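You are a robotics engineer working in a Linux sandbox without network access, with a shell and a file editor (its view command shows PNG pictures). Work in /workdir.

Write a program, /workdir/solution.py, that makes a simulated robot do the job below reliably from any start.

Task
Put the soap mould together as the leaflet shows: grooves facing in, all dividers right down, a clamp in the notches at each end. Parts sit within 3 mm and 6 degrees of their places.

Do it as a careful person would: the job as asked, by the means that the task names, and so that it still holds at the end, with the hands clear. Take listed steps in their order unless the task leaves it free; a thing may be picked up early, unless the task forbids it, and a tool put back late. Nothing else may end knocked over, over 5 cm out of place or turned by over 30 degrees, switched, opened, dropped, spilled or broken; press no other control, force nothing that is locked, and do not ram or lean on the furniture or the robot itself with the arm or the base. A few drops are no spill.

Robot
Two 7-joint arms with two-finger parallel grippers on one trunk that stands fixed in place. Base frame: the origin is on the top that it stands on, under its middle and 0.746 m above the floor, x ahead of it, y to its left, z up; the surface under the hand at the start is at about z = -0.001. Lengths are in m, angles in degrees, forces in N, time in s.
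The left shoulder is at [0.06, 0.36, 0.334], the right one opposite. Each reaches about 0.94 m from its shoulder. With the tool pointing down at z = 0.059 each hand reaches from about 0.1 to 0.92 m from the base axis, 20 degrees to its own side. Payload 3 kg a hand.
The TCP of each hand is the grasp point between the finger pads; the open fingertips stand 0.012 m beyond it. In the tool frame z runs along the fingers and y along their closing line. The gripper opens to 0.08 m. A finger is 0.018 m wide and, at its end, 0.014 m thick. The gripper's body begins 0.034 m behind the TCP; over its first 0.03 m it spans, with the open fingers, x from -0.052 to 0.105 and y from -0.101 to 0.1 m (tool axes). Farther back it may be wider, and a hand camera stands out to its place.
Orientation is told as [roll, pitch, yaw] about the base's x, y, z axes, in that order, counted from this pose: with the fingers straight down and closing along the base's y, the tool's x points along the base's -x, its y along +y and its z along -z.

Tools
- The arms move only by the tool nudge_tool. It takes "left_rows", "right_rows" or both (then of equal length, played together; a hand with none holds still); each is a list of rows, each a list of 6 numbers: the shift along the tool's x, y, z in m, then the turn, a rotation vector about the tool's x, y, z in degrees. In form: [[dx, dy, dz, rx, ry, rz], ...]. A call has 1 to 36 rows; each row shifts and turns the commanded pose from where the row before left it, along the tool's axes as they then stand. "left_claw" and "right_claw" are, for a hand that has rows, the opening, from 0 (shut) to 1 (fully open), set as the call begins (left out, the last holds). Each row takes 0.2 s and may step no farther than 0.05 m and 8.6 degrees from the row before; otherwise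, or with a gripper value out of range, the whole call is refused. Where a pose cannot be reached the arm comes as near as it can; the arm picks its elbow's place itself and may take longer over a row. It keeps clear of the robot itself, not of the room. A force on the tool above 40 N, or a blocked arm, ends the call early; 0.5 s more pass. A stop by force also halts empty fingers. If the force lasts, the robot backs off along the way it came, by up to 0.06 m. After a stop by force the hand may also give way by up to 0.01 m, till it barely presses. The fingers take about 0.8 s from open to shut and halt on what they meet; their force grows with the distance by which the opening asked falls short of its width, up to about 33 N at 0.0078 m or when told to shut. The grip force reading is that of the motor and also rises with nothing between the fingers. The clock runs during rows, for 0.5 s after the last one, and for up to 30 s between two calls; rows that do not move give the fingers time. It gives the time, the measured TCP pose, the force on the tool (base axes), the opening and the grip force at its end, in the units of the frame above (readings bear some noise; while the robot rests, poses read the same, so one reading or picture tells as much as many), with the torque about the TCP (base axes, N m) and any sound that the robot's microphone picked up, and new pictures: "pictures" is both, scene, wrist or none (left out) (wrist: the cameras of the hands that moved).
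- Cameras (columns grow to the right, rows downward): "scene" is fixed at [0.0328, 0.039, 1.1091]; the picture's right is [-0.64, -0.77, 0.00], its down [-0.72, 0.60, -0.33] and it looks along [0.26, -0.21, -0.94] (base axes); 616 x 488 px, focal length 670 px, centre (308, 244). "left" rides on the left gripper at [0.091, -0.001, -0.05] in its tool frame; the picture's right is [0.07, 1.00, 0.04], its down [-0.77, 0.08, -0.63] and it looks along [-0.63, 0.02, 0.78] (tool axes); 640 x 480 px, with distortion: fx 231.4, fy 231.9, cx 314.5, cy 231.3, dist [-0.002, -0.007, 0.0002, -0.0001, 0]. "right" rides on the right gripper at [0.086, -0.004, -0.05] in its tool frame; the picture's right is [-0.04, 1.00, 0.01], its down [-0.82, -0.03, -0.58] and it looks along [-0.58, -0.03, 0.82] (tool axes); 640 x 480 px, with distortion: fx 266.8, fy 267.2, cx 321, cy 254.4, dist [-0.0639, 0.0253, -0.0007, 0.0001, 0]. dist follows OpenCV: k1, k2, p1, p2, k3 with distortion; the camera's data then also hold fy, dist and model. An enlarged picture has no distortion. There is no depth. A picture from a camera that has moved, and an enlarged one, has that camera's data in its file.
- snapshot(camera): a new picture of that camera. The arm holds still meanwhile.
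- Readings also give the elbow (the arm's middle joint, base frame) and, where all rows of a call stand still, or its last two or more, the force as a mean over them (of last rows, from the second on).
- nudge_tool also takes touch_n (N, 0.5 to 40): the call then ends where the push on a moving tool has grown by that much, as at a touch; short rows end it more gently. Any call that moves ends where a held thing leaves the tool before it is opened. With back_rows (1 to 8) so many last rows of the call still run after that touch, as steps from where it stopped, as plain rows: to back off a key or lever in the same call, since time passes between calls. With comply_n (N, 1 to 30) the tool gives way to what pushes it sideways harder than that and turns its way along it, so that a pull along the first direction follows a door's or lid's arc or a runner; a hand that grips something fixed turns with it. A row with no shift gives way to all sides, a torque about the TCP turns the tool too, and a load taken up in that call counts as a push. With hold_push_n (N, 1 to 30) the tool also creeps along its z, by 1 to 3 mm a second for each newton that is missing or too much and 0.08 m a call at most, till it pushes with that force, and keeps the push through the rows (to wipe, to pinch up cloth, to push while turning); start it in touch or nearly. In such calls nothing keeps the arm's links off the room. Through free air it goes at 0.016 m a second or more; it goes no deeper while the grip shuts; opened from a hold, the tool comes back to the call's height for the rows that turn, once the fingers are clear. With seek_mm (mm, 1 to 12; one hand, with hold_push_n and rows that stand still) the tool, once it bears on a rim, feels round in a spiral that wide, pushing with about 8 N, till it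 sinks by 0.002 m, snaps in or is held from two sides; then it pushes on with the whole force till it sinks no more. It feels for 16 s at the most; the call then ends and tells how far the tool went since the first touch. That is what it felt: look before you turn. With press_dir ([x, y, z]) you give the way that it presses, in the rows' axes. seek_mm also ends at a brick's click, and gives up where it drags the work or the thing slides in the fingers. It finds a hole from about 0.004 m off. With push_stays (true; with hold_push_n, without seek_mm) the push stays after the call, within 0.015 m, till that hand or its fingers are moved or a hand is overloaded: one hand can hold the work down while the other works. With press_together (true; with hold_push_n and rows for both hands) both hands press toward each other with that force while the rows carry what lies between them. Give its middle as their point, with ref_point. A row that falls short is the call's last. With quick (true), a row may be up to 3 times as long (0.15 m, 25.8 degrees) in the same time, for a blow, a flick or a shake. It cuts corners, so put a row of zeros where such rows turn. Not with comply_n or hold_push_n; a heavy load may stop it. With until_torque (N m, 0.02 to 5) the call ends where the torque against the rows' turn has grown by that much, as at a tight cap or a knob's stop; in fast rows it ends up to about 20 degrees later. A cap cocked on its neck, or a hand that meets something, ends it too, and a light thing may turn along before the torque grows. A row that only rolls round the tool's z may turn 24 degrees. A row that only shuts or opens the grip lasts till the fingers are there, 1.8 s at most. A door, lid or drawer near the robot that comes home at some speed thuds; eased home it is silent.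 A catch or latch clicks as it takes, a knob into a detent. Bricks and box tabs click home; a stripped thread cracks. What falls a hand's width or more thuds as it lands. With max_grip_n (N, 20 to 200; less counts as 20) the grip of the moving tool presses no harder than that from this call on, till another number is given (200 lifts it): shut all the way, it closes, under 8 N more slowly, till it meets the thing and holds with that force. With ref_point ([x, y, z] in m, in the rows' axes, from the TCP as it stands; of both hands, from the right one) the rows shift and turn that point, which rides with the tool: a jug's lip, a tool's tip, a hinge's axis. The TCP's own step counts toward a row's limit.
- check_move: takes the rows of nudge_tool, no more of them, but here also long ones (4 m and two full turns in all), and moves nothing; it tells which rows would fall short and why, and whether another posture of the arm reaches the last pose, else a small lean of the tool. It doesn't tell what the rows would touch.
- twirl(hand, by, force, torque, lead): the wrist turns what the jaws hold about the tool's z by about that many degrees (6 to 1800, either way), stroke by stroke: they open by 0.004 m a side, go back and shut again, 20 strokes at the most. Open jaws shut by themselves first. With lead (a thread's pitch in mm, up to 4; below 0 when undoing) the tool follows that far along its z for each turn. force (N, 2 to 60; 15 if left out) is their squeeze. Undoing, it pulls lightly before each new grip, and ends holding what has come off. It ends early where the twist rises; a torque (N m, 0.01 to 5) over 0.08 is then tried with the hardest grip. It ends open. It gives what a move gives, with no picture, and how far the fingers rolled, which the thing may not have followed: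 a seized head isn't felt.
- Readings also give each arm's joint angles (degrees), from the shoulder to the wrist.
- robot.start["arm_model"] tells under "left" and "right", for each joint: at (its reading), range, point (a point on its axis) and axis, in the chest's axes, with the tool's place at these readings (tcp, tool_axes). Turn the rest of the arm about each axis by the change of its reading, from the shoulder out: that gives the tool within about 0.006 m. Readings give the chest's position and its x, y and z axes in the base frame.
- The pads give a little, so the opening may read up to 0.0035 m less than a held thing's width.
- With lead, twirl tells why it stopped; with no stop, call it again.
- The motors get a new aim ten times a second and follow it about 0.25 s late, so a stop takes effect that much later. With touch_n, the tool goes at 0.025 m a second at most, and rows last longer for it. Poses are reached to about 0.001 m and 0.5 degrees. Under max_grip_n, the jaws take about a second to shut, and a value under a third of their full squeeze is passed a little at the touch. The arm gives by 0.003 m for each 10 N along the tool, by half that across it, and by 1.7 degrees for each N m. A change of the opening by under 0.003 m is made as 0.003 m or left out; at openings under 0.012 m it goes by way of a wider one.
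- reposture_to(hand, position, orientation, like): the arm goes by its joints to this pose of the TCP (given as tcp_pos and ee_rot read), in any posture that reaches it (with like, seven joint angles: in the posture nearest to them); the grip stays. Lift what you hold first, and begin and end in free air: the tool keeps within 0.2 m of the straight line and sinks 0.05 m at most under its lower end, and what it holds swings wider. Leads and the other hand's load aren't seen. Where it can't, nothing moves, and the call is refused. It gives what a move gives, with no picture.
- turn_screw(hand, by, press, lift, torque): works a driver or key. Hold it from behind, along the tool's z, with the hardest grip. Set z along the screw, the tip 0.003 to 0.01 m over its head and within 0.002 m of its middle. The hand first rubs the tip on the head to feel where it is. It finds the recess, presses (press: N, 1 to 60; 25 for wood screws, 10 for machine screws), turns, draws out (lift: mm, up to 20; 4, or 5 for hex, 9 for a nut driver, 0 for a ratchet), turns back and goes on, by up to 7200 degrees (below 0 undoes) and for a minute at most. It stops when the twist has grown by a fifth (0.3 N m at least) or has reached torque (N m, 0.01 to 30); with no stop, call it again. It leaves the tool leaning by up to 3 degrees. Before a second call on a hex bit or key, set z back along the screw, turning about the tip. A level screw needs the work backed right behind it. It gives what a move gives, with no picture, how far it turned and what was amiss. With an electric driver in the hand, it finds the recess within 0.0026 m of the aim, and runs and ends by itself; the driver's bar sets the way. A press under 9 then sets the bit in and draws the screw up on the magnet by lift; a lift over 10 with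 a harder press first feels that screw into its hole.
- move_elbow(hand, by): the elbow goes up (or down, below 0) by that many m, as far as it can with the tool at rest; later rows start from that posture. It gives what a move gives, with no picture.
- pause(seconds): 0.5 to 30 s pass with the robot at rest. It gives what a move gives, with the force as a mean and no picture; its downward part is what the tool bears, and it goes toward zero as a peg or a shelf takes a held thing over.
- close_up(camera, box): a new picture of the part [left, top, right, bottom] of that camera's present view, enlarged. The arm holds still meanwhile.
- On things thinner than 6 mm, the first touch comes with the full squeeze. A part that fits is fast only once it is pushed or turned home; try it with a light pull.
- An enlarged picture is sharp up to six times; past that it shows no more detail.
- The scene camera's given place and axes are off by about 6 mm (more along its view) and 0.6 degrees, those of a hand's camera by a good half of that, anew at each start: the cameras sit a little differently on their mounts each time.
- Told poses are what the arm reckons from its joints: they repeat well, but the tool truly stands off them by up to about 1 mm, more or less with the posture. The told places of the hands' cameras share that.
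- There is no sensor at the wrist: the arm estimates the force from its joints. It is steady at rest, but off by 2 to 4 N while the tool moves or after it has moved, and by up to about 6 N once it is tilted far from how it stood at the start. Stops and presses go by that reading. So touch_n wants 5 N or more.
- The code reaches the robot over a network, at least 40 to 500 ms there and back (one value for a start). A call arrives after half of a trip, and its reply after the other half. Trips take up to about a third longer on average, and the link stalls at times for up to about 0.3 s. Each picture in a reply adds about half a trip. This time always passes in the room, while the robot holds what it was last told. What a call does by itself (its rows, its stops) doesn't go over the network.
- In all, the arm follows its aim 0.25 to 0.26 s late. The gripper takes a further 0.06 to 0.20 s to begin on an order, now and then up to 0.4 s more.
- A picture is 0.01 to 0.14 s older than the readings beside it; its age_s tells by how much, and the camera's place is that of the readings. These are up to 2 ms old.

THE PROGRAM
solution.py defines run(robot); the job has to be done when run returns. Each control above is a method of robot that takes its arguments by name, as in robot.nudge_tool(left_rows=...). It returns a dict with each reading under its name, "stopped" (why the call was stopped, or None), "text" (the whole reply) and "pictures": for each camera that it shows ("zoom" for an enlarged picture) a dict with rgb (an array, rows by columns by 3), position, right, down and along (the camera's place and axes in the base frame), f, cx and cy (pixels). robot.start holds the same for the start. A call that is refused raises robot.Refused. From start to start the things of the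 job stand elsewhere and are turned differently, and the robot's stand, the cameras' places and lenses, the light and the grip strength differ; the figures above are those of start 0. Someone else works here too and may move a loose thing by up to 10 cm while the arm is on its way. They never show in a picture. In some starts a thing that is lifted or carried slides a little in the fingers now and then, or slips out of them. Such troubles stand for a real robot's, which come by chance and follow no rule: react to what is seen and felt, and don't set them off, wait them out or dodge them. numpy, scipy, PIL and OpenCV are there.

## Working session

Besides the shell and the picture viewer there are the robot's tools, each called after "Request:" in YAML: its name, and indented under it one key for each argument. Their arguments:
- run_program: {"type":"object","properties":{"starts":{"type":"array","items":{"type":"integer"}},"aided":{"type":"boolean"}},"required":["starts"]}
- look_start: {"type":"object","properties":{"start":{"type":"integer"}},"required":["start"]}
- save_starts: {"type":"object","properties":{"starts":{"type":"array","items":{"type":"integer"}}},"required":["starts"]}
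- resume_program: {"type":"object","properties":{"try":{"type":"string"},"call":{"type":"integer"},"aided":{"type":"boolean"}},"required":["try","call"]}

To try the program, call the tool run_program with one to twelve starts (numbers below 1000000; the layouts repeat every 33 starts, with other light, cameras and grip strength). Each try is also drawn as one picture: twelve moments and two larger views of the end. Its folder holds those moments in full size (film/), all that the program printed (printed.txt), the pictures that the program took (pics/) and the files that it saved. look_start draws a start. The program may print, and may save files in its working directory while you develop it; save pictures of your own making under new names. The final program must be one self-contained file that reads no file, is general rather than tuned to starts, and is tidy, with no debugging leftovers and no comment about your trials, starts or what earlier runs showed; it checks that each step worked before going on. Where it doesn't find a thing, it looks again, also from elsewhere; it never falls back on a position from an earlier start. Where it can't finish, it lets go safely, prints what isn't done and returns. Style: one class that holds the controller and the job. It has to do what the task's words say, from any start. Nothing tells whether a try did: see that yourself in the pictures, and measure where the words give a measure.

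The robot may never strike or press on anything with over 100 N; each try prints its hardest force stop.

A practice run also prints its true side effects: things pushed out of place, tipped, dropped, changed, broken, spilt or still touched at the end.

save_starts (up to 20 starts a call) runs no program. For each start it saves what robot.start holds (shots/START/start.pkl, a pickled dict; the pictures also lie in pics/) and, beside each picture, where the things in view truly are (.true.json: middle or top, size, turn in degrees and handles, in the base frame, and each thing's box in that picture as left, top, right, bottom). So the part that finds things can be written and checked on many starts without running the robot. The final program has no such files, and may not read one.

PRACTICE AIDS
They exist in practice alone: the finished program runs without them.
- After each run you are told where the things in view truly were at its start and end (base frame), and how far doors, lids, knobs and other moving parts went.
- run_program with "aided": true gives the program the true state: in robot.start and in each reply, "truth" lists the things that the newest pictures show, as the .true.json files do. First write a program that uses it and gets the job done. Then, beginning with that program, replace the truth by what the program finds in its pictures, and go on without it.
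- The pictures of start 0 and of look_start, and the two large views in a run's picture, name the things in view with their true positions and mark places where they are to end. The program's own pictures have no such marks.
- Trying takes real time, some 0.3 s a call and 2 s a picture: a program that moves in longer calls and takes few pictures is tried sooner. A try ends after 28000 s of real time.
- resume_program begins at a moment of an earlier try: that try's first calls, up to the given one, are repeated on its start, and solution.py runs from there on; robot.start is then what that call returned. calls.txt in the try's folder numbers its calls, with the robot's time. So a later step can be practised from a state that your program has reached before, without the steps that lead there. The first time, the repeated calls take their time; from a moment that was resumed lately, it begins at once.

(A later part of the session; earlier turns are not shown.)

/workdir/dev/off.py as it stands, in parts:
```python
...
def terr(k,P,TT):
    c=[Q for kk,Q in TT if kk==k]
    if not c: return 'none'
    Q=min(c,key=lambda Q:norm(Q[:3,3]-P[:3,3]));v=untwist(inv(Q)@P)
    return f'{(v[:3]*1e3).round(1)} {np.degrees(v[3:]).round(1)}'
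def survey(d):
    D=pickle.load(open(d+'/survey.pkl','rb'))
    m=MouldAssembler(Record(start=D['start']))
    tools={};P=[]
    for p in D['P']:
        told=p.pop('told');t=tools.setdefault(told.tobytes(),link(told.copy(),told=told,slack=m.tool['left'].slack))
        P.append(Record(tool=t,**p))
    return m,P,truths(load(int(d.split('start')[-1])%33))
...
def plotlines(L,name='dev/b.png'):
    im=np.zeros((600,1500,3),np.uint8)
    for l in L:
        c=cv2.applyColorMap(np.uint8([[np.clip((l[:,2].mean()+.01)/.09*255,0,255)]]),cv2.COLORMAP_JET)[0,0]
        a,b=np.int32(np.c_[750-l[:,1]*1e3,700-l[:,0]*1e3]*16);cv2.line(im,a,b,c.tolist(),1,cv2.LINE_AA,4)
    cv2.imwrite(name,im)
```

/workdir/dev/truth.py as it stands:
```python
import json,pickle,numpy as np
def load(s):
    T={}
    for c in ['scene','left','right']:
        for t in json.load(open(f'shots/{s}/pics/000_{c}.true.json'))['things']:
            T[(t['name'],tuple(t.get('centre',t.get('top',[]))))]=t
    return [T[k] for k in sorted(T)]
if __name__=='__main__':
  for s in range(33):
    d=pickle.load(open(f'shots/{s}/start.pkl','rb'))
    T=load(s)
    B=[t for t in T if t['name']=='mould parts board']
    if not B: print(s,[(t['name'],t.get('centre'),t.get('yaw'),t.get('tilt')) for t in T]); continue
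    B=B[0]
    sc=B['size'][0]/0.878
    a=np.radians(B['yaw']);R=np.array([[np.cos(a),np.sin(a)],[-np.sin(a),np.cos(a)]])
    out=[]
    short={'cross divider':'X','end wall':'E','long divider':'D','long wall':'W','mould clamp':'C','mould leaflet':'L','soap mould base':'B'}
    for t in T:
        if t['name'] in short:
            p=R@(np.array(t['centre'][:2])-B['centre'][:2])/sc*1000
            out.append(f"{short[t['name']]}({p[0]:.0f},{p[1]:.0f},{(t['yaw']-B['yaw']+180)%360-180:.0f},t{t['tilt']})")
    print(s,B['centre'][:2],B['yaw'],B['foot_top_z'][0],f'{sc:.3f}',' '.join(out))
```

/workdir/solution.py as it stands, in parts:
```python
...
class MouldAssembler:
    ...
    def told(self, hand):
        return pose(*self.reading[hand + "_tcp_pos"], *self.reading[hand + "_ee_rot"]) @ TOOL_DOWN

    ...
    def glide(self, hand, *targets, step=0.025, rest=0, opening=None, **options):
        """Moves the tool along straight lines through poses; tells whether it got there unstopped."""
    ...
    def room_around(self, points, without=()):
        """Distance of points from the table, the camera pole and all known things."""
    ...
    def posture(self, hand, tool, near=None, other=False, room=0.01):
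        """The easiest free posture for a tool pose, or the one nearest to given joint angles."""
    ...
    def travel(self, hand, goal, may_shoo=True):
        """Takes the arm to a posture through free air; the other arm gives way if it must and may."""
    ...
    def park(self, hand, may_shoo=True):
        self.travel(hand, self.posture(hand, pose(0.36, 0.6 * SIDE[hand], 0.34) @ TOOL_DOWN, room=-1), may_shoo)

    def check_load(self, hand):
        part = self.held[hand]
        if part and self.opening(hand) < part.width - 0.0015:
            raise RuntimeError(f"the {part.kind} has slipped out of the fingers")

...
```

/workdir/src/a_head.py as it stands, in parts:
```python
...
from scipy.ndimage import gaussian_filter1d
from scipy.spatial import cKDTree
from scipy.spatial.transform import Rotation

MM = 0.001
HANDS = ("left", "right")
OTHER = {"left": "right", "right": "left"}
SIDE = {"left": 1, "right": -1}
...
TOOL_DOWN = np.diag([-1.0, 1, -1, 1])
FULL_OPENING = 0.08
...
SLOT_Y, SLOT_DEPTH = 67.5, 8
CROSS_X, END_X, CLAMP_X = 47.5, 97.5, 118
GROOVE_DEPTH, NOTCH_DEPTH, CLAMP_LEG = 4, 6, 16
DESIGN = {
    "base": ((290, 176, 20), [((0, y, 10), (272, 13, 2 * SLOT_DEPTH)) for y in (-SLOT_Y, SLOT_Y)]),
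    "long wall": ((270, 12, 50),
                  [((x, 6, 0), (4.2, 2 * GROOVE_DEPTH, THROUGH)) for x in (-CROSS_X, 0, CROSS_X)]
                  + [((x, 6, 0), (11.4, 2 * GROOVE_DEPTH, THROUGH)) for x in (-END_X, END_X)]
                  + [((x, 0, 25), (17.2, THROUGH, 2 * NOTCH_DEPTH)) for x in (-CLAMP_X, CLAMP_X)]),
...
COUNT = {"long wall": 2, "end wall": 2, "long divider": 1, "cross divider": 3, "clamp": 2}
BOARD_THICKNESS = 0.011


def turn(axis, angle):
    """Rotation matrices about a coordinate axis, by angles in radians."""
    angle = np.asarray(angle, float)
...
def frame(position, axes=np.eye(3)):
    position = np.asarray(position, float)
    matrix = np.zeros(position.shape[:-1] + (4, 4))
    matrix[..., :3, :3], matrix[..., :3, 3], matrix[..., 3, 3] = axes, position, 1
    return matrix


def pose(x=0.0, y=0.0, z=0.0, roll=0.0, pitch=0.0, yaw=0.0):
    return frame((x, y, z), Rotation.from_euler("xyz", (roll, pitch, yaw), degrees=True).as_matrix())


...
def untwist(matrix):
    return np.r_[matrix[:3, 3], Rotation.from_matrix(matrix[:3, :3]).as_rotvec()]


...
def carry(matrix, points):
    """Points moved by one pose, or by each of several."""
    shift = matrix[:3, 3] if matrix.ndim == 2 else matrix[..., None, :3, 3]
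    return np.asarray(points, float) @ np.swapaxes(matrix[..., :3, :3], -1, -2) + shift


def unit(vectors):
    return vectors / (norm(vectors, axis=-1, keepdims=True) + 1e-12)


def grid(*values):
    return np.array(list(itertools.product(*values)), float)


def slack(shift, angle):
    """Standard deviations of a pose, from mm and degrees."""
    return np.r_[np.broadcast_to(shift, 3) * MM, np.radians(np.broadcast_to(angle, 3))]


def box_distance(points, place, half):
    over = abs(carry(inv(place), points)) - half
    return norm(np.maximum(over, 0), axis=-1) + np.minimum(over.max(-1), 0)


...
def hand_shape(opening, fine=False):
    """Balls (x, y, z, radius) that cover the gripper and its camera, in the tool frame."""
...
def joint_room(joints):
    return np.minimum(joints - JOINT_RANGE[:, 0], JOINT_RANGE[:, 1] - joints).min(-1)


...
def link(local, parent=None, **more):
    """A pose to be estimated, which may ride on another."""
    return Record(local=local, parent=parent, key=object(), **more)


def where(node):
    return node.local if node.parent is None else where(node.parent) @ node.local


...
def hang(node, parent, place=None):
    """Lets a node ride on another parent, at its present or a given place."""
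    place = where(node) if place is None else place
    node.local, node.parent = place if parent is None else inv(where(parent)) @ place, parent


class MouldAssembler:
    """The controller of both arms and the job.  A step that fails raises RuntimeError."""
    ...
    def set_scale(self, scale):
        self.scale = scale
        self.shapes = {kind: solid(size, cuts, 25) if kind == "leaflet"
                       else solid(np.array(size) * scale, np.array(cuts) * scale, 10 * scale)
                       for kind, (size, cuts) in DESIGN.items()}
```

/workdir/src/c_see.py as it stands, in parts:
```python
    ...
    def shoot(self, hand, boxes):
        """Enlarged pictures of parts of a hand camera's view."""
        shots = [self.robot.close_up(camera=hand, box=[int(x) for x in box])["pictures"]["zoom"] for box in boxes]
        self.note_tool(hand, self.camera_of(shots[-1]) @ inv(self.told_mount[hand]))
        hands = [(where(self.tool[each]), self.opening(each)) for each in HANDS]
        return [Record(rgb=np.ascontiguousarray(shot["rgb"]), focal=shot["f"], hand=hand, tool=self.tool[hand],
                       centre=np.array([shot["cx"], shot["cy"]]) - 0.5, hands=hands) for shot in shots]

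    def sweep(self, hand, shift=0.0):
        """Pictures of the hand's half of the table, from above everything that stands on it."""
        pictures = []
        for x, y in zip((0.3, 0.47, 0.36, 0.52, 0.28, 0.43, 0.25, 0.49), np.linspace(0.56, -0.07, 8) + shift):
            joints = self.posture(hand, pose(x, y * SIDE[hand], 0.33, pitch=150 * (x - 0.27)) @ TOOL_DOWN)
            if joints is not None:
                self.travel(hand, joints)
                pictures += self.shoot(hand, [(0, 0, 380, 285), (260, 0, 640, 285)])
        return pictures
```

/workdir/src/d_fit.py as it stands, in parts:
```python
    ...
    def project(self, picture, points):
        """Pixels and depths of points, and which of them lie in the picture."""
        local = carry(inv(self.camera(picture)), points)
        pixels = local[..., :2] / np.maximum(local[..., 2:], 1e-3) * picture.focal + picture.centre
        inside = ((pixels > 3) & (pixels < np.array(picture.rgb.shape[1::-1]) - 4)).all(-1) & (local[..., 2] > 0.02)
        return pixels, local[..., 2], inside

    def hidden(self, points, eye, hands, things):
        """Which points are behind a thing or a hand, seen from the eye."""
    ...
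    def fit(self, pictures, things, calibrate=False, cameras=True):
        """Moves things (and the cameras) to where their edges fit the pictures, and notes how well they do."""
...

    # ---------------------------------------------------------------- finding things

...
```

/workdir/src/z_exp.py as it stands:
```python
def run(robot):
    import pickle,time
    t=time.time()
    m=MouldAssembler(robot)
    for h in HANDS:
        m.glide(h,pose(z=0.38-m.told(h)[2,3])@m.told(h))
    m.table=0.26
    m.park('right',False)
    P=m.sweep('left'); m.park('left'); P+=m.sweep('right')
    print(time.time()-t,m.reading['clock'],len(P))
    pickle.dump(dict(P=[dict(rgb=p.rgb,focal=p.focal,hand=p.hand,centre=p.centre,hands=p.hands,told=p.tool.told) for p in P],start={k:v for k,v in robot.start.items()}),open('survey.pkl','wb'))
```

View /workdir/dev/b.png

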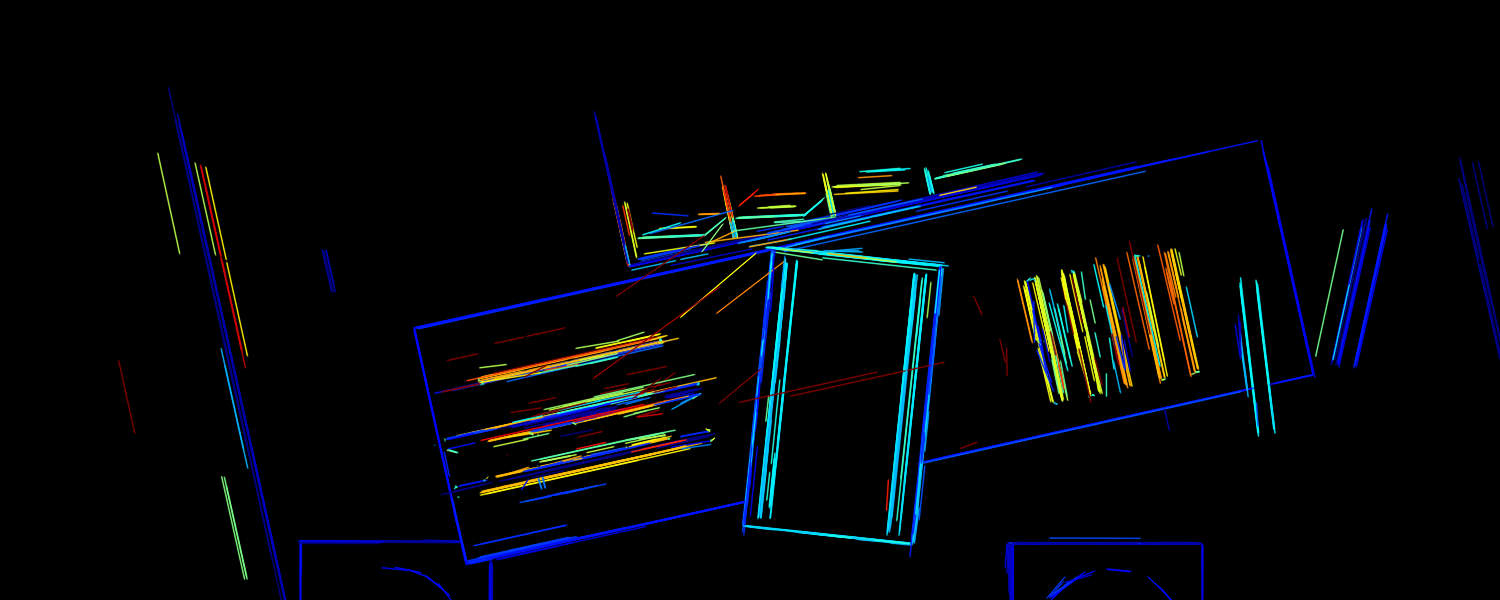

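```bash
cd /workdir; python - <<'EOF'
s=open('src/d_fit.py').read()
i=s.index('    # ---------------------------------------------------------------- finding things')
open('src/d_fit.py','w').write(s[:i])
h=open('src/a_head.py').read()
h=h.replace('from scipy.spatial import cKDTree\n','')
h=h.replace('BOARD_THICKNESS = 0.011\n','''BOARD_THICKNESS = 0.011
# The range of (red - blue) / (red + blue) of each thing.
TINT = {"base": (0.05, 1), "long wall": (0.18, 1), "end wall": (0.18, 1), "long divider": (-1, -0.08),
        "cross divider": (-0.15, 0.3), "clamp": (-0.2, 0.3), "leaflet": (-1, 1)}
''')
open('src/a_head.py','w').write(h)
EOF
cat > src/e_find.py <<'EOF'
    # ---------------------------------------------------------------- finding things

    @staticmethod
    def analyse(picture):
        """Adds a picture's line segments, its tint, and how much edge there is in each of eight directions."""
        if hasattr(picture, "segments"):
            return
        rgb = cv2.GaussianBlur(picture.rgb.astype(np.float32), (0, 0), 0.7)
        bright = rgb.mean(2)
        picture.tint = (rgb[..., 0] - rgb[..., 2]) / (rgb[..., 0] + rgb[..., 2] + 10)
        detector = cv2.createLineSegmentDetector(quant=1.5, sigma_scale=0.4)
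        segments = []
        for channel in (90 * np.log(bright + 20) - 270, 160 * picture.tint + 110):
            found = detector.detect(channel.clip(0, 255).astype(np.uint8))[0]
            ends = np.zeros((0, 2, 2)) if found is None else found.reshape(-1, 2, 2)
            length = norm(ends[:, 1] - ends[:, 0], axis=1)
            segments.append(ends[np.argsort(-length)[:min(120, (length > 22).sum())]])
        picture.segments = np.vstack(segments)
        dy, dx = np.gradient(rgb, axis=(0, 1))
        doubled = ((dx + 1j * dy) ** 2).sum(2) / (bright + 25) ** 2
        strength = (abs(doubled) / (abs(doubled) + 0.08 ** 2)).astype(np.float32)
        angle = np.angle(doubled).astype(np.float32)
        layers = [cv2.dilate(strength * (3 * np.cos(angle - i * np.pi / 4) - 1.8).clip(0, 1), None) for i in range(8)]
        picture.edginess = np.dstack([(255 * cv2.GaussianBlur(layer, (0, 0), 1)).astype(np.uint8) for layer in layers])

    def lines(self, pictures, tolerance):
        """Straight edges in space (pairs of end points) that pictures from three places or more agree on."""
        rays, eyes = [], []
        for picture in pictures:
            self.analyse(picture)
            camera, ends = self.camera(picture), (picture.segments - picture.centre) / picture.focal
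            rays.append(np.dstack([ends, np.ones((len(ends), 2))]) @ camera[:3, :3].T)
            eyes.append(np.tile(camera[:3, 3], (len(ends), 1)))
        rays, eyes = unit(np.vstack(rays)), np.vstack(eyes)
        station = np.unique(eyes.round(3), axis=0, return_inverse=True)[1].ravel()
        planes, heading = unit(np.cross(rays[:, 0], rays[:, 1])), unit(rays[:, 1] - rays[:, 0])
        levels, half = (eyes * planes).sum(1), (rays[:, 1] * heading).sum(1)

        def votes(mates, backing):
            return sum(backing[..., station[mates] == each].max(-1) for each in np.unique(station[mates]))

        proposals = []
        for i, (ray, eye) in enumerate(zip(rays, eyes)):
            depth = (levels - planes @ eye)[:, None] / (planes @ ray.T + 1e-12)
            height = eye[2] + depth * ray[:, 2]
            mates = np.flatnonzero(((depth > 0.08) & (depth < 0.7) & (height > -0.02) & (height < 0.28)).all(1)
                                   & (abs(planes @ planes[i]) < 0.992))
            bearing = (unit(eye + depth[mates, :, None] * ray - eyes[mates, None]) * heading[mates, None]).sum(2)
            low, high = bearing.min(1), bearing.max(1)
            shared = np.minimum(high, half[mates]) - np.maximum(low, -half[mates])
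            shared /= np.maximum(high - low, 2 * half[mates])
            mates, shared = mates[shared > 0.3], shared[shared > 0.3]
            if len(mates) > 1:
                ends = eye + depth[mates, :, None] * ray
                miss = abs(ends @ planes[mates].T - levels[mates]).max(1)
                backing = shared * np.maximum(0, 1 - (miss / tolerance) ** 2)
                best = votes(mates, backing).argmax()
                proposals.append((votes(mates, backing[best]), i, ends[best], mates, backing[best]))
        lines, free = [], np.ones(len(rays), bool)
        for _, i, ends, mates, backing in sorted(proposals, key=lambda proposal: -proposal[0]):
            if free[i] and votes(mates, backing * free[mates]) > 1.2:
                lines.append(ends)
                free[i] = free[mates[backing > 0.2]] = False
        return np.reshape(lines, (-1, 2, 3))

    def rate(self, kind, places, pictures, count):
        """A quick score from 0 to 1 for each of many poses of a thing, from its edges and its tint."""
        shape = self.shapes[kind]
        some = np.flatnonzero(shape.convex)
        some = some[np.linspace(0, len(some) - 1, min(count, len(some))).astype(int)]
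        spots = np.r_[grid((-0.6, 0.6), [0], [0.4]), grid((-0.95, -0.25, 0.25, 0.95), [0], [0.9])] * shape.half
        sums = np.zeros((4, len(places)))
        for picture in pictures:
            chosen = np.flatnonzero(self.project(picture, carry(places, shape.middle[some[::8]]))[2].any(1))
            near = places[chosen]
            eye = np.einsum("nji,nj->ni", near[:, :3, :3], self.camera(picture)[:3, 3] - near[:, :3, 3])
            a, b = (eye @ face[some].T > (shape.middle * face).sum(1)[some] for face in (shape.face1, shape.face2))
            pixels, _, inside = self.project(picture, carry(near, shape.middle[some]))
            way = self.project(picture, carry(near, (shape.middle + shape.arm)[some]))[0] - pixels
            layer = np.rint(np.arctan2(way[..., 0], -way[..., 1]) * 8 / np.pi).astype(int) % 8
            column, row = np.moveaxis(np.rint(pixels * inside[..., None]).astype(int), -1, 0)
            weight = inside * ((a != b) + 0.4 * (a & b))
            sums[:2, chosen] += (weight * picture.edginess[row, column, layer]).sum(1) / 255, weight.sum(1)
            pixels, _, inside = self.project(picture, carry(near, spots))
            column, row = np.moveaxis(np.rint(pixels * inside[..., None]).astype(int), -1, 0)
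            tint = picture.tint[row, column]
            sums[2:, chosen] += (inside & ((tint < TINT[kind][0]) | (tint > TINT[kind][1]))).sum(1), inside.sum(1)
        return sums[0] / (sums[1] + 0.3 * len(some)) * (1 - sums[2] / (sums[3] + 1))

    def guesses(self, kind, lines, pictures, upright):
        """Poses of a thing that lay one of its long edges along a line, the most likely first."""
        half = self.shapes[kind].half
        rolls = {"leaflet": (-30, 30), "long divider": range(-12, 13, 4), "cross divider": range(-12, 13, 4),
                 "clamp": (0, 90, 180, 270)}.get(kind, (0,)) if upright else range(0, 360, 6)
        around = np.array([pose(roll=roll) @ frame(edge * half) @ pose(yaw=yaw) for roll in rolls
                           for edge in grid([0], (-1, 1), (-1, 1)) for yaw in (0, 180)[:1 + ("wall" in kind)]])
        places = [np.zeros((0, 4, 4))]
        for line in lines:
            length, heading = norm(line[1] - line[0]), unit(line[1] - line[0])
            if min(0.5 * half[0], 0.05) < length < 2.2 * half[0] and abs(heading[2]) < (0.12 if upright else 0.95):
                side = unit(np.cross([0, 0, 1], heading))
                play = abs(half[0] - length / 2)
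                slides = np.linspace(-play, play, int(play / 0.003) + 2)[:, None]
                along = frame(line.mean(0) + slides * heading, np.c_[heading, side, np.cross(heading, side)])
                batch = (along[:, None] @ around).reshape(-1, 4, 4)
                foot = batch[:, 2, 3] - abs(batch[:, 2, :3]) @ half - self.table
                places.append(batch[(foot > -0.01) & (foot < (0.025 if upright else 0.1))])
        places = np.vstack(places)
        for count, keep, views in ((16, 2000, pictures[::1 + 2 * (len(places) > 30000)]), (150, 400, pictures)):
            score = np.concatenate([self.rate(kind, batch, views, count)
                                    for batch in np.array_split(places, len(places) // 10000 + 1)])
            places = places[np.argsort(-score)[:keep]]
        tops = carry(places, [[0, 0, half[2]], [0, 0, -half[2]]])
        same = norm(tops[:, None] - tops, axis=3).max(2) < 0.012
        return places[~np.tril(same, -1).any(1)]

    def overlap(self, thing, other):
        """The share of a thing that lies well inside another, taken as plain boxes."""
        spots = grid(np.linspace(-0.9, 0.9, 9), [0], (-0.8, 0, 0.8)) * self.shapes[thing.kind].half
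        return np.mean(box_distance(carry(where(thing), spots), where(other), self.shapes[other.kind].half) < 0.001)

EOF
cat > dev/t3.py <<'EOF'
exec(open('dev/off.py').read())
m,P,TT=survey(sys.argv[1])
m.table=-0.004
t=time.time();L=m.lines(P[:16],0.003);print(len(L),time.time()-t)
for kind in('base','leaflet'):
    G=m.guesses(kind,L,P[:16],True);print(kind,len(G),time.time()-t)
    for g in G[:2]: print(terr(kind,g,TT),m.rate(kind,g[None],P[:16],150))
G=m.guesses('base',L,P[:16],True)
b=link(G[0],kind='base',slack=slack(5,1));m.things=[b]
for i in range(2):
    m.fit(P,[b],True);print(b.quality,b.seen,m.scale,terr('base',b.local,TT),time.time()-t)
L=m.lines(P,0.0015);print(len(L),time.time()-t);plotlines(L)
for kind in COUNT:
    G=m.guesses(kind,L,P,True);print(kind,len(G),time.time()-t)
    for g in G[:COUNT[kind]+3]:
        th=link(g,kind=kind,slack=slack((4,2,2),(3,1,1)));m.fit(P,[th],cameras=False)
        print('  ',terr(kind,th.local,TT),round(th.quality,2),th.seen,m.rate(kind,np.array([g,th.local]),P,150))
print(time.time()-t)
EOF
python dev/t3.py runs/012_start5;python dev/t3.py runs/012_start6
```

```text
177 1.486203670501709
base 44 2.153092622756958
[-2.1 -0.   0.4] [   0.6    0.  -179.9] [0.61]
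[219.  116.7  -0.5] [ -0.    0.  108.7] [0.48]
leaflet 43 2.808199644088745
[-0.9  0.5 -3.5] [  0.2   0.  179.5] [0.75]
[110.9   0.6  -3.8] [0.  0.9 0.2] [0.65]
0.6816360351121373 3804.5 0.9614176703646573 [-0.2 -0.8 -0.1] [   1.     0.2 -179.9] 4.053286790847778
0.6820063387519366 3804.5 0.9613272404217942 [-0.3 -0.7 -0.3] [   1.     0.3 -180. ] 4.671982526779175
315 8.291807651519775
long wall 22 10.205365419387817
   [-1.1  0.3 -0.7] [ 0.1 -0.  -0.5] 0.68 1625.5 [0.61 0.62]
   [ 0.5 -0.3 -0.7] [-0.4  0.  -0.5] 0.65 1823.5 [0.56 0.64]
   [15.7  0.2 -0.6] [ -0.   -0.1 179.4] 0.38 1772.0 [0.43 0.43]
   [44.3 -0.2 -0.5] [ 0.1 -0.1 -0.7] 0.44 1509.0 [0.43 0.43]
   [-46.1   0.7  -0.7] [ 0.1 -0.2 -0.5] 0.42 1725.0 [0.41 0.42]
end wall 16 12.000555038452148
   [-1.1 -1.1 -1. ] [ 0.2  0.  -0.3] 0.67 714.5 [0.66 0.66]
   [ 0.6  0.8 -1. ] [ 0.3 -0.1 -0.3] 0.64 620.5 [0.64 0.64]
   [ 30.  429.7   7.4] [ 1.1  2.5 89.9] 0.37 724.5 [0.5  0.54]
   [ 29.8 455.8   7.9] [ -4.7   3.2 -90.4] 0.34 695.0 [0.48 0.53]
   [ 29.4 407.5   7.5] [ -3.5   4.4 -89.7] 0.35 744.0 [0.48 0.54]
long divider 11 14.306353330612183
   [ 1.8 -0.  -0.5] [  0.1   5.9 179.4] 0.64 1056.5 [0.69 0.75]
   [ 812.9 -450.4  -13.2] [-10.9  -0.2  -0.2] 0.28 166.5 [0.04 0.02]
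   [ 831.1 -459.8  -13.1] [12.  -0.  -0.5] 0.16 145.5 [0.03 0.03]
   [ 849.7 -449.7  -12.3] [-11.2  -0.4  -0.1] 0.25 179.5 [0.03 0.03]
cross divider 14 16.172093868255615
   [-0.7 -0.9 -1.3] [-4.1 -0.  -0.4] 0.6 605.5 [0.71 0.71]
   [-1.  -0.7 -1.1] [-4.4 -0.2 -0.4] 0.6 613.5 [0.67 0.67]
   [-0.9 -1.7 -1.5] [-4.2 -0.1 -0.4] 0.56 565.5 [0.61 0.62]
   [163.5 150.5  -4.7] [  1.3  -1.5 -90.4] 0.3 663.0 [0.48 0.47]
   [160.9 185.4  -3.9] [  4.7  -4.8 -90.2] 0.27 762.0 [0.47 0.47]
   [163.2 117.1  -4.7] [  1.8  -0.7 -90.1] 0.3 565.5 [0.47 0.47]
clamp 55 18.085418701171875
   [ 0.7  1.8 -1.7] [  6.2  -2.5 179.6] 0.6 528.5 [0.65 0.66]
   [-167.  -535.4    1.7] [116.  127.2  12.7] 0.33 907.0 [0.53 0.48]
   [-0.2  1.9  1.3] [-2.3  0.   0.2] 0.62 517.0 [0.5  0.63]
   [ 0.8 -5.6  3.4] [  -5.1 -103.6 -144.8] 0.4 584.5 [0.5  0.55]
   [-156.2 -531.9   -4.5] [-66.4 -72.7  74.7] 0.35 746.0 [0.49 0.5 ]
18.596497774124146
222 1.9012916088104248
base 34 2.6242387294769287
[-0.9  1.3 -2.2] [-0.   0.7  0.2] [0.66]
[ -1.8 -12.3  -0.9] [-0.   1.3  0.6] [0.43]
leaflet 34 3.3231070041656494
[ 0.2 -0.5 -2.1] [0.  0.1 0.1] [0.77]
[107.9  -0.7  -1.7] [ -0.4   0.  179.7] [0.6]
0.7779566379414439 3471.5 0.9875147024918534 [-0.4  1.3 -1.2] [-0.1  0.6 -0.1] 4.676278829574585
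0.7783384001963904 3474.5 0.9871150482667777 [-0.2  1.1 -1.3] [-0.1  0.6 -0.1] 5.2953574657440186
395 10.503284931182861
long wall 16 12.608768463134766
   [ 1.5 -0.  -1.1] [-0.2  0.1 -0.2] 0.76 1447.0 [0.71 0.71]
   [-2.2 -0.3 -1. ] [ 0.1 -0.1 -0.2] 0.76 1307.0 [0.67 0.67]
   [-45.    0.1  -1.2] [-0.2 -0.3 -0.1] 0.48 1357.0 [0.5 0.5]
   [40.  -0.5 -1.1] [ 0.1  0.2 -0.2] 0.44 1216.0 [0.42 0.41]
   [-48.5  -0.2  -1.2] [ 0.1 -0.4 -0.2] 0.47 1358.0 [0.42 0.42]
end wall 17 14.325668811798096
   [ 0.3 -1.3 -2.2] [-0.1 -0.2 -0.2] 0.73 766.0 [0.69 0.7 ]
   [-0.2  0.9 -2. ] [ 1.   0.2 -0.2] 0.7 731.0 [0.63 0.66]
   [-19.6 534.1   8.2] [ -7.8   6.  -89.6] 0.42 524.5 [0.54 0.56]
   [ 30.4 441.4   8.6] [ 3.7  4.6 90. ] 0.43 566.5 [0.54 0.57]
   [-18.5 442.3   7.4] [ -2.4   3.8 -90.6] 0.4 572.0 [0.54 0.55]
long divider 5 16.676157474517822
   [ 1.4 -0.2 -0.7] [-4.1  0.1 -0.2] 0.67 868.0 [0.72 0.76]
   [-45.7  -0.1  -0.4] [  0.8   6.5 179.8] 0.49 809.5 [0.39 0.41]
   [47.7 -0.4 -0.9] [  0.3   6.5 179.6] 0.47 910.5 [0.38 0.4 ]
   [-45.6  -0.   -1.1] [-3.9 -0.3 -0.2] 0.48 807.0 [0.33 0.42]
cross divider 14 19.091041803359985
   [ 0.2 -0.5 -2. ] [ -0.3   6.4 179.8] 0.7 673.0 [0.74 0.75]
   [-0.1 -1.1 -2.1] [-4.1 -0.1 -0.2] 0.68 680.0 [0.72 0.75]
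   [-0.2 -0.3 -1.1] [10.4  0.  -0.1] 0.61 719.0 [0.65 0.68]
   [156.6 119.7   0.1] [ -4.2   4.3 -89.9] 0.35 784.0 [0.52 0.52]
   [167.1 154.3  -6.5] [ -1.4   1.5 -90.2] 0.35 792.5 [0.52 0.51]
   [156.5  95.4  -0.1] [ -3.6   5.  -89.8] 0.35 775.0 [0.51 0.52]
clamp 48 21.291942834854126
   [ 0.7  0.7 -1.6] [  -6.2   -0.6 -179.5] 0.63 623.5 [0.71 0.71]
   [-0.2 -0.7 -1.8] [  -0.    -0.7 -179.7] 0.6 650.5 [0.61 0.62]
   [230.5 253.9 -12.7] [ 62.9 -77.3 -77.4] 0.38 895.5 [0.54 0.56]
   [219.4 198.1 -10.9] [ 64.  -78.5 -76.7] 0.36 904.0 [0.53 0.55]
   [210.6 234.9 -11.7] [-64.3  76.7 -78.6] 0.36 870.0 [0.52 0.54]
21.8685302734375
```

```bash
cd /workdir; cat >> src/e_find.py <<'EOF'
    def find(self, pictures, wanted, upright=True, tolerance=0.0015):
        """Adds the wanted things (kind: count) that the pictures show to the known ones."""
        lines = self.lines(pictures, tolerance)
        for thing in self.things:
            distance = box_distance(lines, where(thing), self.shapes[thing.kind].half)
            lines = lines[distance.max(1) > 0.002]
        found = []
        for kind, count in wanted.items():
            for place in self.guesses(kind, lines, pictures, upright)[:count + 5] if count else ():
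                thing = link(place, kind=kind, slack=slack((4, 2, 2), (3, 1, 1)), seat=None, failures=0)
                self.fit(pictures, [thing], cameras=False)
                thing.merit = min(thing.quality, 0.1 + self.rate(kind, thing.local[None], pictures, 150)[0])
                found.append(thing)
        wanted = dict(wanted)
        for thing in sorted(found, key=lambda thing: -thing.merit):
            if wanted[thing.kind] and thing.merit > 0.3 and all(self.overlap(thing, other) < 0.25 for other in self.things):
                self.fit(pictures, [thing], cameras=False)
                dbg('found', thing.kind, round(thing.merit, 2), round(thing.quality, 2), thing.seen, dtruth(self, thing))  #DBG
                if thing.quality > 0.42 and thing.seen > 60:
                    self.things.append(thing)
                    wanted[thing.kind] -= 1

    def missing(self):
        return {kind: count - sum(thing.kind == kind for thing in self.things) for kind, count in COUNT.items()}

    def find_large(self, kind, pictures, calibrate):
        """The base or the leaflet; each hand's pictures are searched alone, as the cameras may not agree yet."""
        guesses = []
        for hand in HANDS:
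            own = [picture for picture in pictures if picture.hand == hand]
            guesses.append(self.guesses(kind, self.lines(own, 0.003), own, True)[:3])
        mounts, scale, results = [self.mount[hand].local for hand in HANDS], self.scale, []

        def try_at(place):
            for hand, mount in zip(HANDS, mounts):
                self.mount[hand].local = mount
            self.set_scale(scale)
            thing = link(place, kind=kind, slack=slack(4, 1), seat=None)
            self.fit(pictures, [thing], calibrate, cameras=False)
            return thing

        for place in np.vstack(guesses):
            thing = try_at(place)
            results.append((thing.quality * self.rate(kind, thing.local[None], pictures, 150)[0], thing.local))
        thing = try_at(max(results, key=lambda result: result[0])[1]) if results else None
        dbg(kind, np.round([r[0] for r in results], 2), thing and (thing.quality, thing.seen, dtruth(self, thing)))  #DBG
        return thing if thing and thing.quality > 0.35 else None

    def survey(self):
        """Finds everything on the table, and measures the parts' scale and how the cameras sit."""
        self.table = 0.26
        for hand in HANDS:
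            self.glide(hand, pose(z=max(0.0, 0.38 - self.told(hand)[2, 3])) @ self.told(hand), opening=FULL_OPENING)
        pictures = []
        for shift in (0, 0.04, -0.04):
            self.table = 0.26
            for hand in HANDS:
                self.park(OTHER[hand])
                pictures += self.sweep(hand, shift)
            self.table = -0.005
            self.base = self.find_large("base", pictures, True)
            leaflet = self.find_large("leaflet", pictures, False)
            if self.base and leaflet:
                break
        else:
            raise RuntimeError("the base or the leaflet is not to be seen")
        self.things = [self.base, leaflet]
        self.table = self.base.local[2, 3] - self.shapes["base"].half[2] - BOARD_THICKNESS
        self.find(pictures, self.missing())
        for hand in HANDS[::-1]:
            for azimuth, elevation in ((180, 45), (95, 45), (30, 75), (-100, 70)):
                if self.take_vantage(hand, self.corners(self.base), azimuth * SIDE[hand], elevation, 0.27):
                    pictures += self.shoot(hand, [self.box_around(hand, self.corners(self.base), 0.02)])
        for _ in range(2):
            self.fit(pictures, [thing for thing in self.things if thing is not leaflet], calibrate=True)
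        dbg('scale', self.scale, *[(untwist(inv(self.told_mount[h]) @ self.mount[h].local) * 1e3).round(1) for h in HANDS])  #DBG
        dsave(self, 'survey', pictures)  #DBG
        for upright in (True, False):
            if any(self.missing().values()):
                self.find(pictures, self.missing(), upright)
        for thing in self.things: dbg('  ', thing.kind, round(thing.quality, 2), dtruth(self, thing))  #DBG

EOF
python - <<'EOF'
s=open('/workdir/src/c_see.py').read()
s=s.replace("pitch=150 * (x - 0.27)","pitch=150 * (x - 0.33)")
s+='''    def corners(self, thing):
        return carry(where(thing), grid((-1, 1), (-1, 1), (-1, 1)) * self.shapes[thing.kind].half)

    def box_around(self, hand, points, pad):
        """The part of a hand camera's view that shows points and some room around them."""
        lens = self.lens[hand]
        local = carry(inv(where(self.tool[hand]) @ self.mount[hand].local), points)
        local = (local[:, None] + grid((-pad, pad), (-pad, pad), [0])).reshape(-1, 3)
        rays = (local / np.maximum(local[:, 2:], 0.01)).clip((-1.6, -1.2, 1), (1.6, 1.2, 1))
        matrix = np.array([[lens["f"], 0, lens["cx"]], [0, lens.get("fy", lens["f"]), lens["cy"]], [0, 0, 1]])
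        pixels = cv2.projectPoints(rays, np.zeros(3), np.zeros(3), matrix, lens.get("dist"))[0][:, 0]
        size = np.array(lens["rgb"].shape[1::-1])
        low, high = pixels.min(0).clip(0, size), pixels.max(0).clip(0, size)
        half = size / 2 * max(((high - low) / size).max(), 0.18)
        middle = ((low + high) / 2).clip(half, size - half)
        return np.r_[middle - half, middle + half]

    def take_vantage(self, hand, points, azimuth, elevation, distance, beside=None):
        """Brings a camera to where it sees points, as near as may be to a wished bearing and distance from them.

        With beside (postures of the other arm) that arm stays at work, and the opposite bearing is as good.
        """
        centre, views = points.mean(0), []
        mount = self.mount[hand].local
        working = [] if beside is None else [(where(self.tool[OTHER[hand]]), self.opening(OTHER[hand]))]
        blockers = [thing for thing in self.things if thing.kind == "leaflet"]
        for _ in range(400):
            around, up, back, swing, dip = self.random.normal(size=5) * (40, 12, 0.05, 15, 10)
            bearing = azimuth + around + 180 * self.random.integers(1 + len(working))
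            height = np.clip(elevation + up, 20, 88)
            eye = centre + pose(pitch=-height, yaw=bearing)[:3, 0] * (distance + abs(back))
            tool = pose(pitch=height - 62 + dip, yaw=bearing + 180 + swing) @ TOOL_DOWN
            tool[:3, 3] = eye - (tool @ mount)[:3, 3]
            views.append(((around / 35) ** 2 + (up / 12) ** 2 + abs(back) / 0.04 + (swing / 40) ** 2 + (dip / 25) ** 2, tool))
        best = None
        for cost, tool in sorted(views, key=lambda view: view[0]):
            if best and cost > best[0]:
                break
            local = carry(inv(tool @ mount), points)
            unseen = self.hidden(points, (tool @ mount)[:3, 3], working + [(tool, FULL_OPENING)], blockers)
            cost += 12 * np.mean(unseen | (abs(local[:, :2]) > local[:, 2:] * (1, 0.75)).any(1))
            if best is None or cost < best[0]:
                joints = self.posture(hand, tool, other=False if beside is None else beside, room=0.025)
                if joints is not None:
                    best = cost, joints
        if best:
            self.travel(hand, best[1], beside is None)
        return bool(best)

'''
open('/workdir/src/c_see.py','w').write(s)
EOF
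cat > src/f_job.py <<'EOF'
    # ---------------------------------------------------------------- taking parts

    def lay_out_seats(self):
        """The places of the parts on the base, in the leaflet's order."""
        self.seats = []
        for kind, foot, entry, spots in (
                ("long wall", -SLOT_DEPTH, SLOT_DEPTH, [(0, -SLOT_Y, 0), (0, SLOT_Y, 180)]),
                ("end wall", 0, 42, [(-END_X, 0, -90), (END_X, 0, 90)]),
                ("long divider", 0, 42, [(0, 0, 0)]),
                ("cross divider", 0, 42, [(x, 0, 90) for x in (-CROSS_X, 0, CROSS_X)]),
                ("clamp", 42 - NOTCH_DEPTH - CLAMP_LEG, CLAMP_LEG, [(-CLAMP_X, 0, 90), (CLAMP_X, 0, 90)])):
            height = DESIGN["base"][0][2] / 2 + foot + DESIGN[kind][0][2] / 2
            for x, y, yaw in spots:
                place = pose(*np.array([x, y, height]) * self.scale * MM, yaw=yaw)
                ways = [place] if "wall" in kind else [place, place @ pose(yaw=180)]
                self.seats.append(Record(kind=kind, ways=ways, entry=entry * self.scale * MM, key=object()))

    def top_grips(self, kind):
        """Tool poses, in a part's frame, that pinch its upper edge, each with a cost."""
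        half = self.shapes[kind].half
        offsets = {"long wall": (0, 25, 50, 72), "end wall": (0, 20, 38), "long divider": (0, 24, 48, 68),
                   "cross divider": (20, 30, 42), "clamp": (0, 22, 44)}[kind]
        depth = -0.0035 if kind == "clamp" else 0.007
        return [(abs(x) / 25 + abs(tilt) / 8 + 1.5 * (x * (yaw - 90) < 0),
                 pose(x * MM * self.scale, 0, half[2] - depth, pitch=tilt) @ pose(yaw=yaw) @ TOOL_DOWN)
                for x in sorted({sign * x for x in offsets for sign in (-1, 1)})
                for tilt in (0, -10, 10, -22, 22) for yaw in (0, 180)]

    def hand_room(self, tool, opening, part):
        """How far the fingers, and the rest of the hand, stay from everything but a part."""
        balls = hand_shape(opening, fine=True)
        room = self.room_around(carry(tool, balls[:, :3]), [part]) - balls[:, 3]
        fingers = balls[:, 3] < 0.002
        return room[fingers].min(), room[~fingers].min()

    def reach(self, hand, tool, rise):
        """A cost, and the postures at a tool pose and straight above it; None if the arm can't move between them."""
        low = self.posture(hand, tool, room=-0.02)
        high = None if low is None else self.posture(hand, pose(z=rise) @ tool, low, room=0)
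        if high is None or abs(high - low).max() > 40:
            return None
        tight = max(0, 12 - min(joint_room(low), joint_room(high)))
        return tight / 2 + max(0, 75 - low[3]) / 10 + abs(low[4]) / 40, low, high

    def plan(self, parts, seats):
        """The easiest choice of part, seat, hand and grip."""
        options = []
        for part in parts:
            half = self.shapes[part.kind].half
            opening = 2 * half[1] + 0.011
            for cost, grip in self.top_grips(part.kind):
                body = hand_shape(opening)[:-4]
                if (box_distance(carry(grip, body[:, :3]), np.eye(4), half) - body[:, 3]).min() < 0.003:
                    continue
                fingers, rest = self.hand_room(where(part) @ grip, opening, part)
                if fingers > -0.005 and rest > 0.002 and (where(part) @ grip)[2, 2] < -0.5:
                    cost += max(0, 0.004 - fingers) / 0.0007 + max(0, 0.015 - rest) / 0.003 + 3 * part.failures
                    options += [(cost + part.failures * self.random.random(), part, grip, hand) for hand in HANDS]
        best = None
        for cost, part, grip, hand in sorted(options, key=lambda option: option[0]):
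            if best and cost > best.cost:
                break
            fetch = self.reach(hand, where(part) @ grip, 0.1)
            for seat in seats if fetch else ():
                for way in seat.ways:
                    tool = pose(z=0.004) @ where(self.base) @ way @ grip
                    fingers, rest = self.hand_room(tool, 2 * self.shapes[part.kind].half[1] + 0.008, part)
                    total = cost + fetch[0] + max(0, 0.02 - rest) / 0.003
                    bring = fingers > -0.002 and (not best or total < best.cost) and self.reach(hand, tool, seat.entry + 0.05)
                    if bring and (not best or total + bring[0] < best.cost):
                        best = Record(cost=total + bring[0], part=part, grip=grip, hand=hand, seat=seat, way=way,
                                      over_part=fetch[2], at_seat=bring[1], over_seat=bring[2])
        return best

    def near(self, thing, distance):
        spots = carry(where(thing), grid(np.linspace(-1, 1, 5), [0], [0]) * self.shapes[thing.kind].half)
        return [other for other in self.things if other is not thing and other.kind != "leaflet"
                and box_distance(spots, where(other), self.shapes[other.kind].half).min() < distance]

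    def pick(self, hand, part, grip):
        """From above a part: looks at it once more, takes it and lifts it."""
        half = self.shapes[part.kind].half
        part.slack = slack((1.5, 1.5, 0.7), (2, 0.4, 0.7))
        pictures = self.shoot(hand, [self.box_around(hand, self.corners(part), 0.01)])
        before = part.local  #DBG
        self.fit(pictures, [part])
        dbg('pick', hand, part.kind, round(part.quality, 2), part.seen, dfmt(inv(before) @ part.local), 'grip', dfmt(grip @ TOOL_DOWN)); dsave(self, 'pick', pictures)  #DBG
        if part.quality < 0.35:
            self.things.remove(part)
            raise RuntimeError(f"the {part.kind} is no longer where it was")
        tool = self.tool[hand].told @ inv(self.tool[hand].local) @ where(part) @ grip
        width = 2 * abs(grip[:3, 1]) @ half
        self.glide(hand, pose(z=0.028) @ tool, opening=width + 0.011, rest=3)
        if self.glide(hand, tool, step=0.005, touch_n=6):
            self.glide(hand, rest=1, opening=0)
        dbg('  width', self.opening(hand), width, self.reading[hand + '_grasp_force'], self.reading['stopped'], self.reading[hand + '_ft_force'])  #DBG
        if not width - 0.0035 < self.opening(hand) < width + 0.002 or self.opening(hand) < 0.001:
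            self.glide(hand, rest=1, opening=width + 0.011)
            self.glide(hand, pose(z=0.1) @ tool)
            raise RuntimeError(f"the fingers missed the {part.kind}")
        shift = inv(grip) @ inv(where(part)) @ where(self.tool[hand])
        shift = pose(shift[0, 3], 0, shift[2, 3], pitch=np.degrees(untwist(shift)[4]))
        part.local, part.parent, part.width = inv(grip @ shift), self.tool[hand], self.opening(hand)
        self.held[hand] = part
        self.glide(hand, pose(z=0.02) @ self.told(hand), step=0.007)
        self.glide(hand, pose(z=0.1) @ tool)
        self.check_load(hand)

    def let_go(self, hand, parent=None):
        """Opens the fingers a little, rises clear of the part and opens them fully."""
        part, self.held[hand] = self.held[hand], None
        hang(part, parent)
        self.glide(hand, rest=2, opening=max(0.013, part.width + 0.008))
        self.glide(hand, pose(z=0.03) @ self.told(hand), step=0.01)
        self.glide(hand, pose(z=0.06) @ self.told(hand))
        self.glide(hand, rest=1, opening=FULL_OPENING)

    # ---------------------------------------------------------------- putting parts in

    def seated(self, kind):
        return [thing for thing in self.things if thing.seat and thing.kind == kind]

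    def mates(self, kind):
        """The things that a part of this kind goes into."""
        return {"long wall": [self.base], "long divider": self.seated("end wall")}.get(kind, self.seated("long wall"))

    def aim(self, kind, way, deep):
        """The part's final pose, going by where the mouths of its grooves and slits really are."""
        ideal = where(self.base) @ way
        if kind == "long wall":
            return ideal

        def mouth(mate, height):
            spot = carry(inv(mate.way), way[:3, 3]) * (1, 0, 0) + (0, 0, height * self.shapes[mate.kind].half[2])
            return carry(inv(ideal) @ where(mate), spot)

        first, second = sorted((mouth(mate, 1) for mate in self.mates(kind)), key=lambda spot: spot[0])
        middle = (first + second) / 2
        if deep and kind == "cross divider":
            middle = 0.3 * middle + 0.7 * mouth(self.seated("long divider")[0], 0.5)
        dbg('     span', ((second - first) * 1e3).round(1), (middle * 1e3).round(1), end=' ')  #DBG
        return ideal @ pose(*middle[:2], yaw=np.degrees(np.arctan2(*(second - first)[1::-1])))

    def measure(self, hand, part, wide=False):
        """Fits the held part and what it goes into, in pictures of both its ends from both hands."""
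        half = self.shapes[part.kind].half
        ends = [carry(where(part), grid([0.8 * sign, sign], [0], (-1, 0.5)) * half) for sign in (-1, 1)]
        pictures = [picture for each in HANDS
                    for picture in self.shoot(each, [self.box_around(each, end, 0.02) for end in ends])]
        others = [self.base] + [thing for thing in self.things if thing.seat]
        for thing in others:
            thing.slack = slack((0.7, 0.7, 0.3), (0.15, 0.15, 0.3)) if thing is self.base else slack((0.5, 0.5, 0.2), (1, 0.15, 0.3))
        part.slack = slack((3, 0.7, 3), (0.7, 3, 0.5)) if wide else slack((0.7, 0.3, 1), (0.4, 1.2, 0.2))
        before = part.local  #DBG
        self.fit(pictures, others + [part])
        dbg('   m', dsave(self, 'm', pictures), ' '.join(f'{t.quality:.2f}' for t in others + [part]), 'inhand', dfmt(inv(before) @ part.local), 'F', self.reading[hand + '_ft_force'], self.reading[hand + '_torque'], self.reading['stopped'] or '')  #DBG

    def steer(self, hand, part, *places, **options):
        """Moves the hand so that the held part goes through these poses."""
        to_tool = inv(part.local) @ inv(self.tool[hand].local) @ self.told(hand)
        done = self.glide(hand, *[place @ to_tool for place in places], **options)
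        self.check_load(hand)
        return done

    def offsets(self, part, goal):
        """Where the two lower corners of a part are from where they should end, in the goal's axes."""
        corners = grid((-1, 1), [0], [-1]) * self.shapes[part.kind].half
        return carry(inv(goal) @ where(part), corners) - corners

    def insert(self, hand, part, seat, way, beside):
        """From above the seat: lines the part up, leads it into each of its narrows and takes it down."""
        half = self.shapes[part.kind].half
        goal = where(self.base) @ way
        self.steer(hand, part, goal @ pose(z=seat.entry + 0.025), step=0.005, touch_n=6)
        spots = carry(goal @ pose(z=seat.entry), grid((-1, 1), [0], (-1, 0, 1)) * half)
        if not self.take_vantage(OTHER[hand], spots, np.degrees(np.arctan2(goal[1, 1], goal[0, 1])), 35, 0.2, beside):
            raise RuntimeError("the other hand finds no place to watch from")
        self.measure(hand, part, wide=True)
        narrows = [seat.entry] + {"cross divider": [half[2]], "clamp": [NOTCH_DEPTH * MM * self.scale]}.get(part.kind, [])
        for stage, level in enumerate(narrows):
            for attempt in range(14):
                goal = self.aim(part.kind, way, stage > 0)
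                over = goal @ pose(z=level + 0.0025)
                self.steer(hand, part, over @ pose(z=0.004), over, step=0.004, touch_n=6)
                self.measure(hand, part)
                goal = self.aim(part.kind, way, stage > 0)
                off = self.offsets(part, goal)
                dbg('over', stage, ((off - [0, 0, level]) * 1e3).round(2).tolist())  #DBG
                if abs(off[:, :2]).max() > (0.35 + 0.03 * attempt) * MM:
                    continue
                self.steer(hand, part, frame(goal[:3, 2] * (level - 0.003 - off[:, 2].max())) @ where(part), step=0.0015, touch_n=6, rest=2)
                self.measure(hand, part)
                off = self.offsets(part, self.aim(part.kind, way, stage > 0))
                dbg('IN  ', stage, ((off - [0, 0, level]) * 1e3).round(2).tolist())  #DBG
                if off[:, 2].max() < level - 0.0015:
                    break
            else:
                raise RuntimeError(f"the {part.kind} doesn't go in")
        if part.kind != "clamp":
            self.steer(hand, part, goal, step=0.003, touch_n=8, rest=2)
            self.measure(hand, part)
            dbg('DOWN', (self.offsets(part, self.aim(part.kind, way, True)) * 1e3).round(2).tolist())  #DBG
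        self.let_go(hand, self.base)
        part.seat, part.way = seat, way

    def work(self):
        self.survey()
        self.lay_out_seats()
        for kind in COUNT:
            for _ in range(COUNT[kind]):
                taken = [thing.seat.key for thing in self.seated(kind)]
                plan = self.plan([thing for thing in self.things if thing.kind == kind and not thing.seat],
                                 [seat for seat in self.seats if seat.kind == kind and seat.key not in taken])
                dbg('PLAN', kind, plan.hand, round(plan.cost, 1), 'clock', self.reading['clock'], dtime())  #DBG
                self.travel(plan.hand, plan.over_part)
                self.pick(plan.hand, plan.part, plan.grip)
                self.travel(plan.hand, plan.over_seat)
                self.insert(plan.hand, plan.part, plan.seat, plan.way, [plan.at_seat, plan.over_seat])


def run(robot):
    MouldAssembler(robot).work()
EOF
python - <<'EOF'
s=open('/workdir/src/a_head.py').read()
s=s.replace("return Record(local=local, parent=parent, key=object(), **more)","return Record(key=object(), local=local, parent=parent, **more)")
open('/workdir/src/a_head.py','w').write(s)
EOF
cat > src/x_dbg.py <<'EOF'


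import time, pickle, traceback
T0=time.time(); DS=Record(n=0,truth={},calls=0,save=True)
def dbg(*a,**k): print(*a,**k)
def dtime(): return f'real {time.time()-T0:.0f} cpu {time.process_time():.0f} call {DS.calls}'
def dfmt(T):
    v=untwist(T); return '['+' '.join(f'{x:.1f}' for x in v[:3]*1e3)+' | '+' '.join(f'{x:.1f}' for x in np.degrees(v[3:]))+']'
def dtruth(m,t):
    N={'base':'soap mould base','clamp':'mould clamp','leaflet':'mould leaflet'}.get(t.kind,t.kind)
    c=[x for x in DS.truth.values() if x['name']==N]
    if not c: return dfmt(where(t))
    x=min(c,key=lambda x:norm(x['centre']-where(t)[:3,3]))
    P=pose(*x['centre'],yaw=x['yaw']+90*(t.kind=='clamp'),roll=180*(x['tilt']>170))
    if t.kind=='leaflet': P=P@pose(0,-0.02,0.002,roll=-30)
    return 'err'+dfmt(inv(P)@where(t))
def dsave(m,tag,pictures):
    DS.n+=1
    if not DS.save: return DS.n
    P=[Record(**{k:(cv2.imencode('.jpg',v,[cv2.IMWRITE_JPEG_QUALITY,96,cv2.IMWRITE_JPEG_SAMPLING_FACTOR,0x111111])[1] if k=='rgb' else v) for k,v in vars(p).items() if k not in('tint','edginess','segments')}) for p in pictures]
    st={k:v for k,v in vars(m).items() if k not in('robot','shapes','reading','lens')}
    st['reading']={k:v for k,v in m.reading.items() if k!='pictures'}
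    pickle.dump((st,P),open(f'd{DS.n:03d}_{tag}.pkl','wb'))
    return DS.n
class Spy:
    def __init__(s,r): s.r=r; s.start=r.start; s.Refused=r.Refused; s.note(r.start)
    def note(s,x):
        for t in x.get('truth') or []:
            if 'centre' in t and 'yaw' in t: DS.truth[t['name'],tuple(t['centre'])]=t
    def __getattr__(s,n):
        def f(**k):
            DS.calls+=1
            try: x=getattr(s.r,n)(**k)
            except s.r.Refused as e: print('!! REFUSED',n,e); raise
            s.note(x)
            tx=x['text']
            if n!='close_up' and (x['stopped'] and 'touch_n' not in k or any(w in tx for w in('out of reach','short','sound','thud','left the'))): print('!!',DS.calls,n,x['stopped'],'|',[l[:200] for l in tx.split('\n') if any(w in l for w in('reach','short','ound','thud','left the'))])
            return x
        return f
def run(robot):
    try: MouldAssembler(Spy(robot)).work()
    except Exception: print(traceback.format_exc())
    print('END',dtime())
EOF
rm src/z_exp.py
cat > mk.sh <<'EOF'
#!/bin/bash
cd /workdir
if [ "$1" = final ]; then cat src/[a-w]_*.py | grep -v '#DBG' > solution.py; else cat src/[a-x]_*.py > solution.py; fi
python -c "import ast;ast.parse(open('solution.py').read())"; wc -l solution.py; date
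EOF
chmod +x mk.sh; ./mk.sh
```

```text
1137 solution.py
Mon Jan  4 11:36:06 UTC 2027
```

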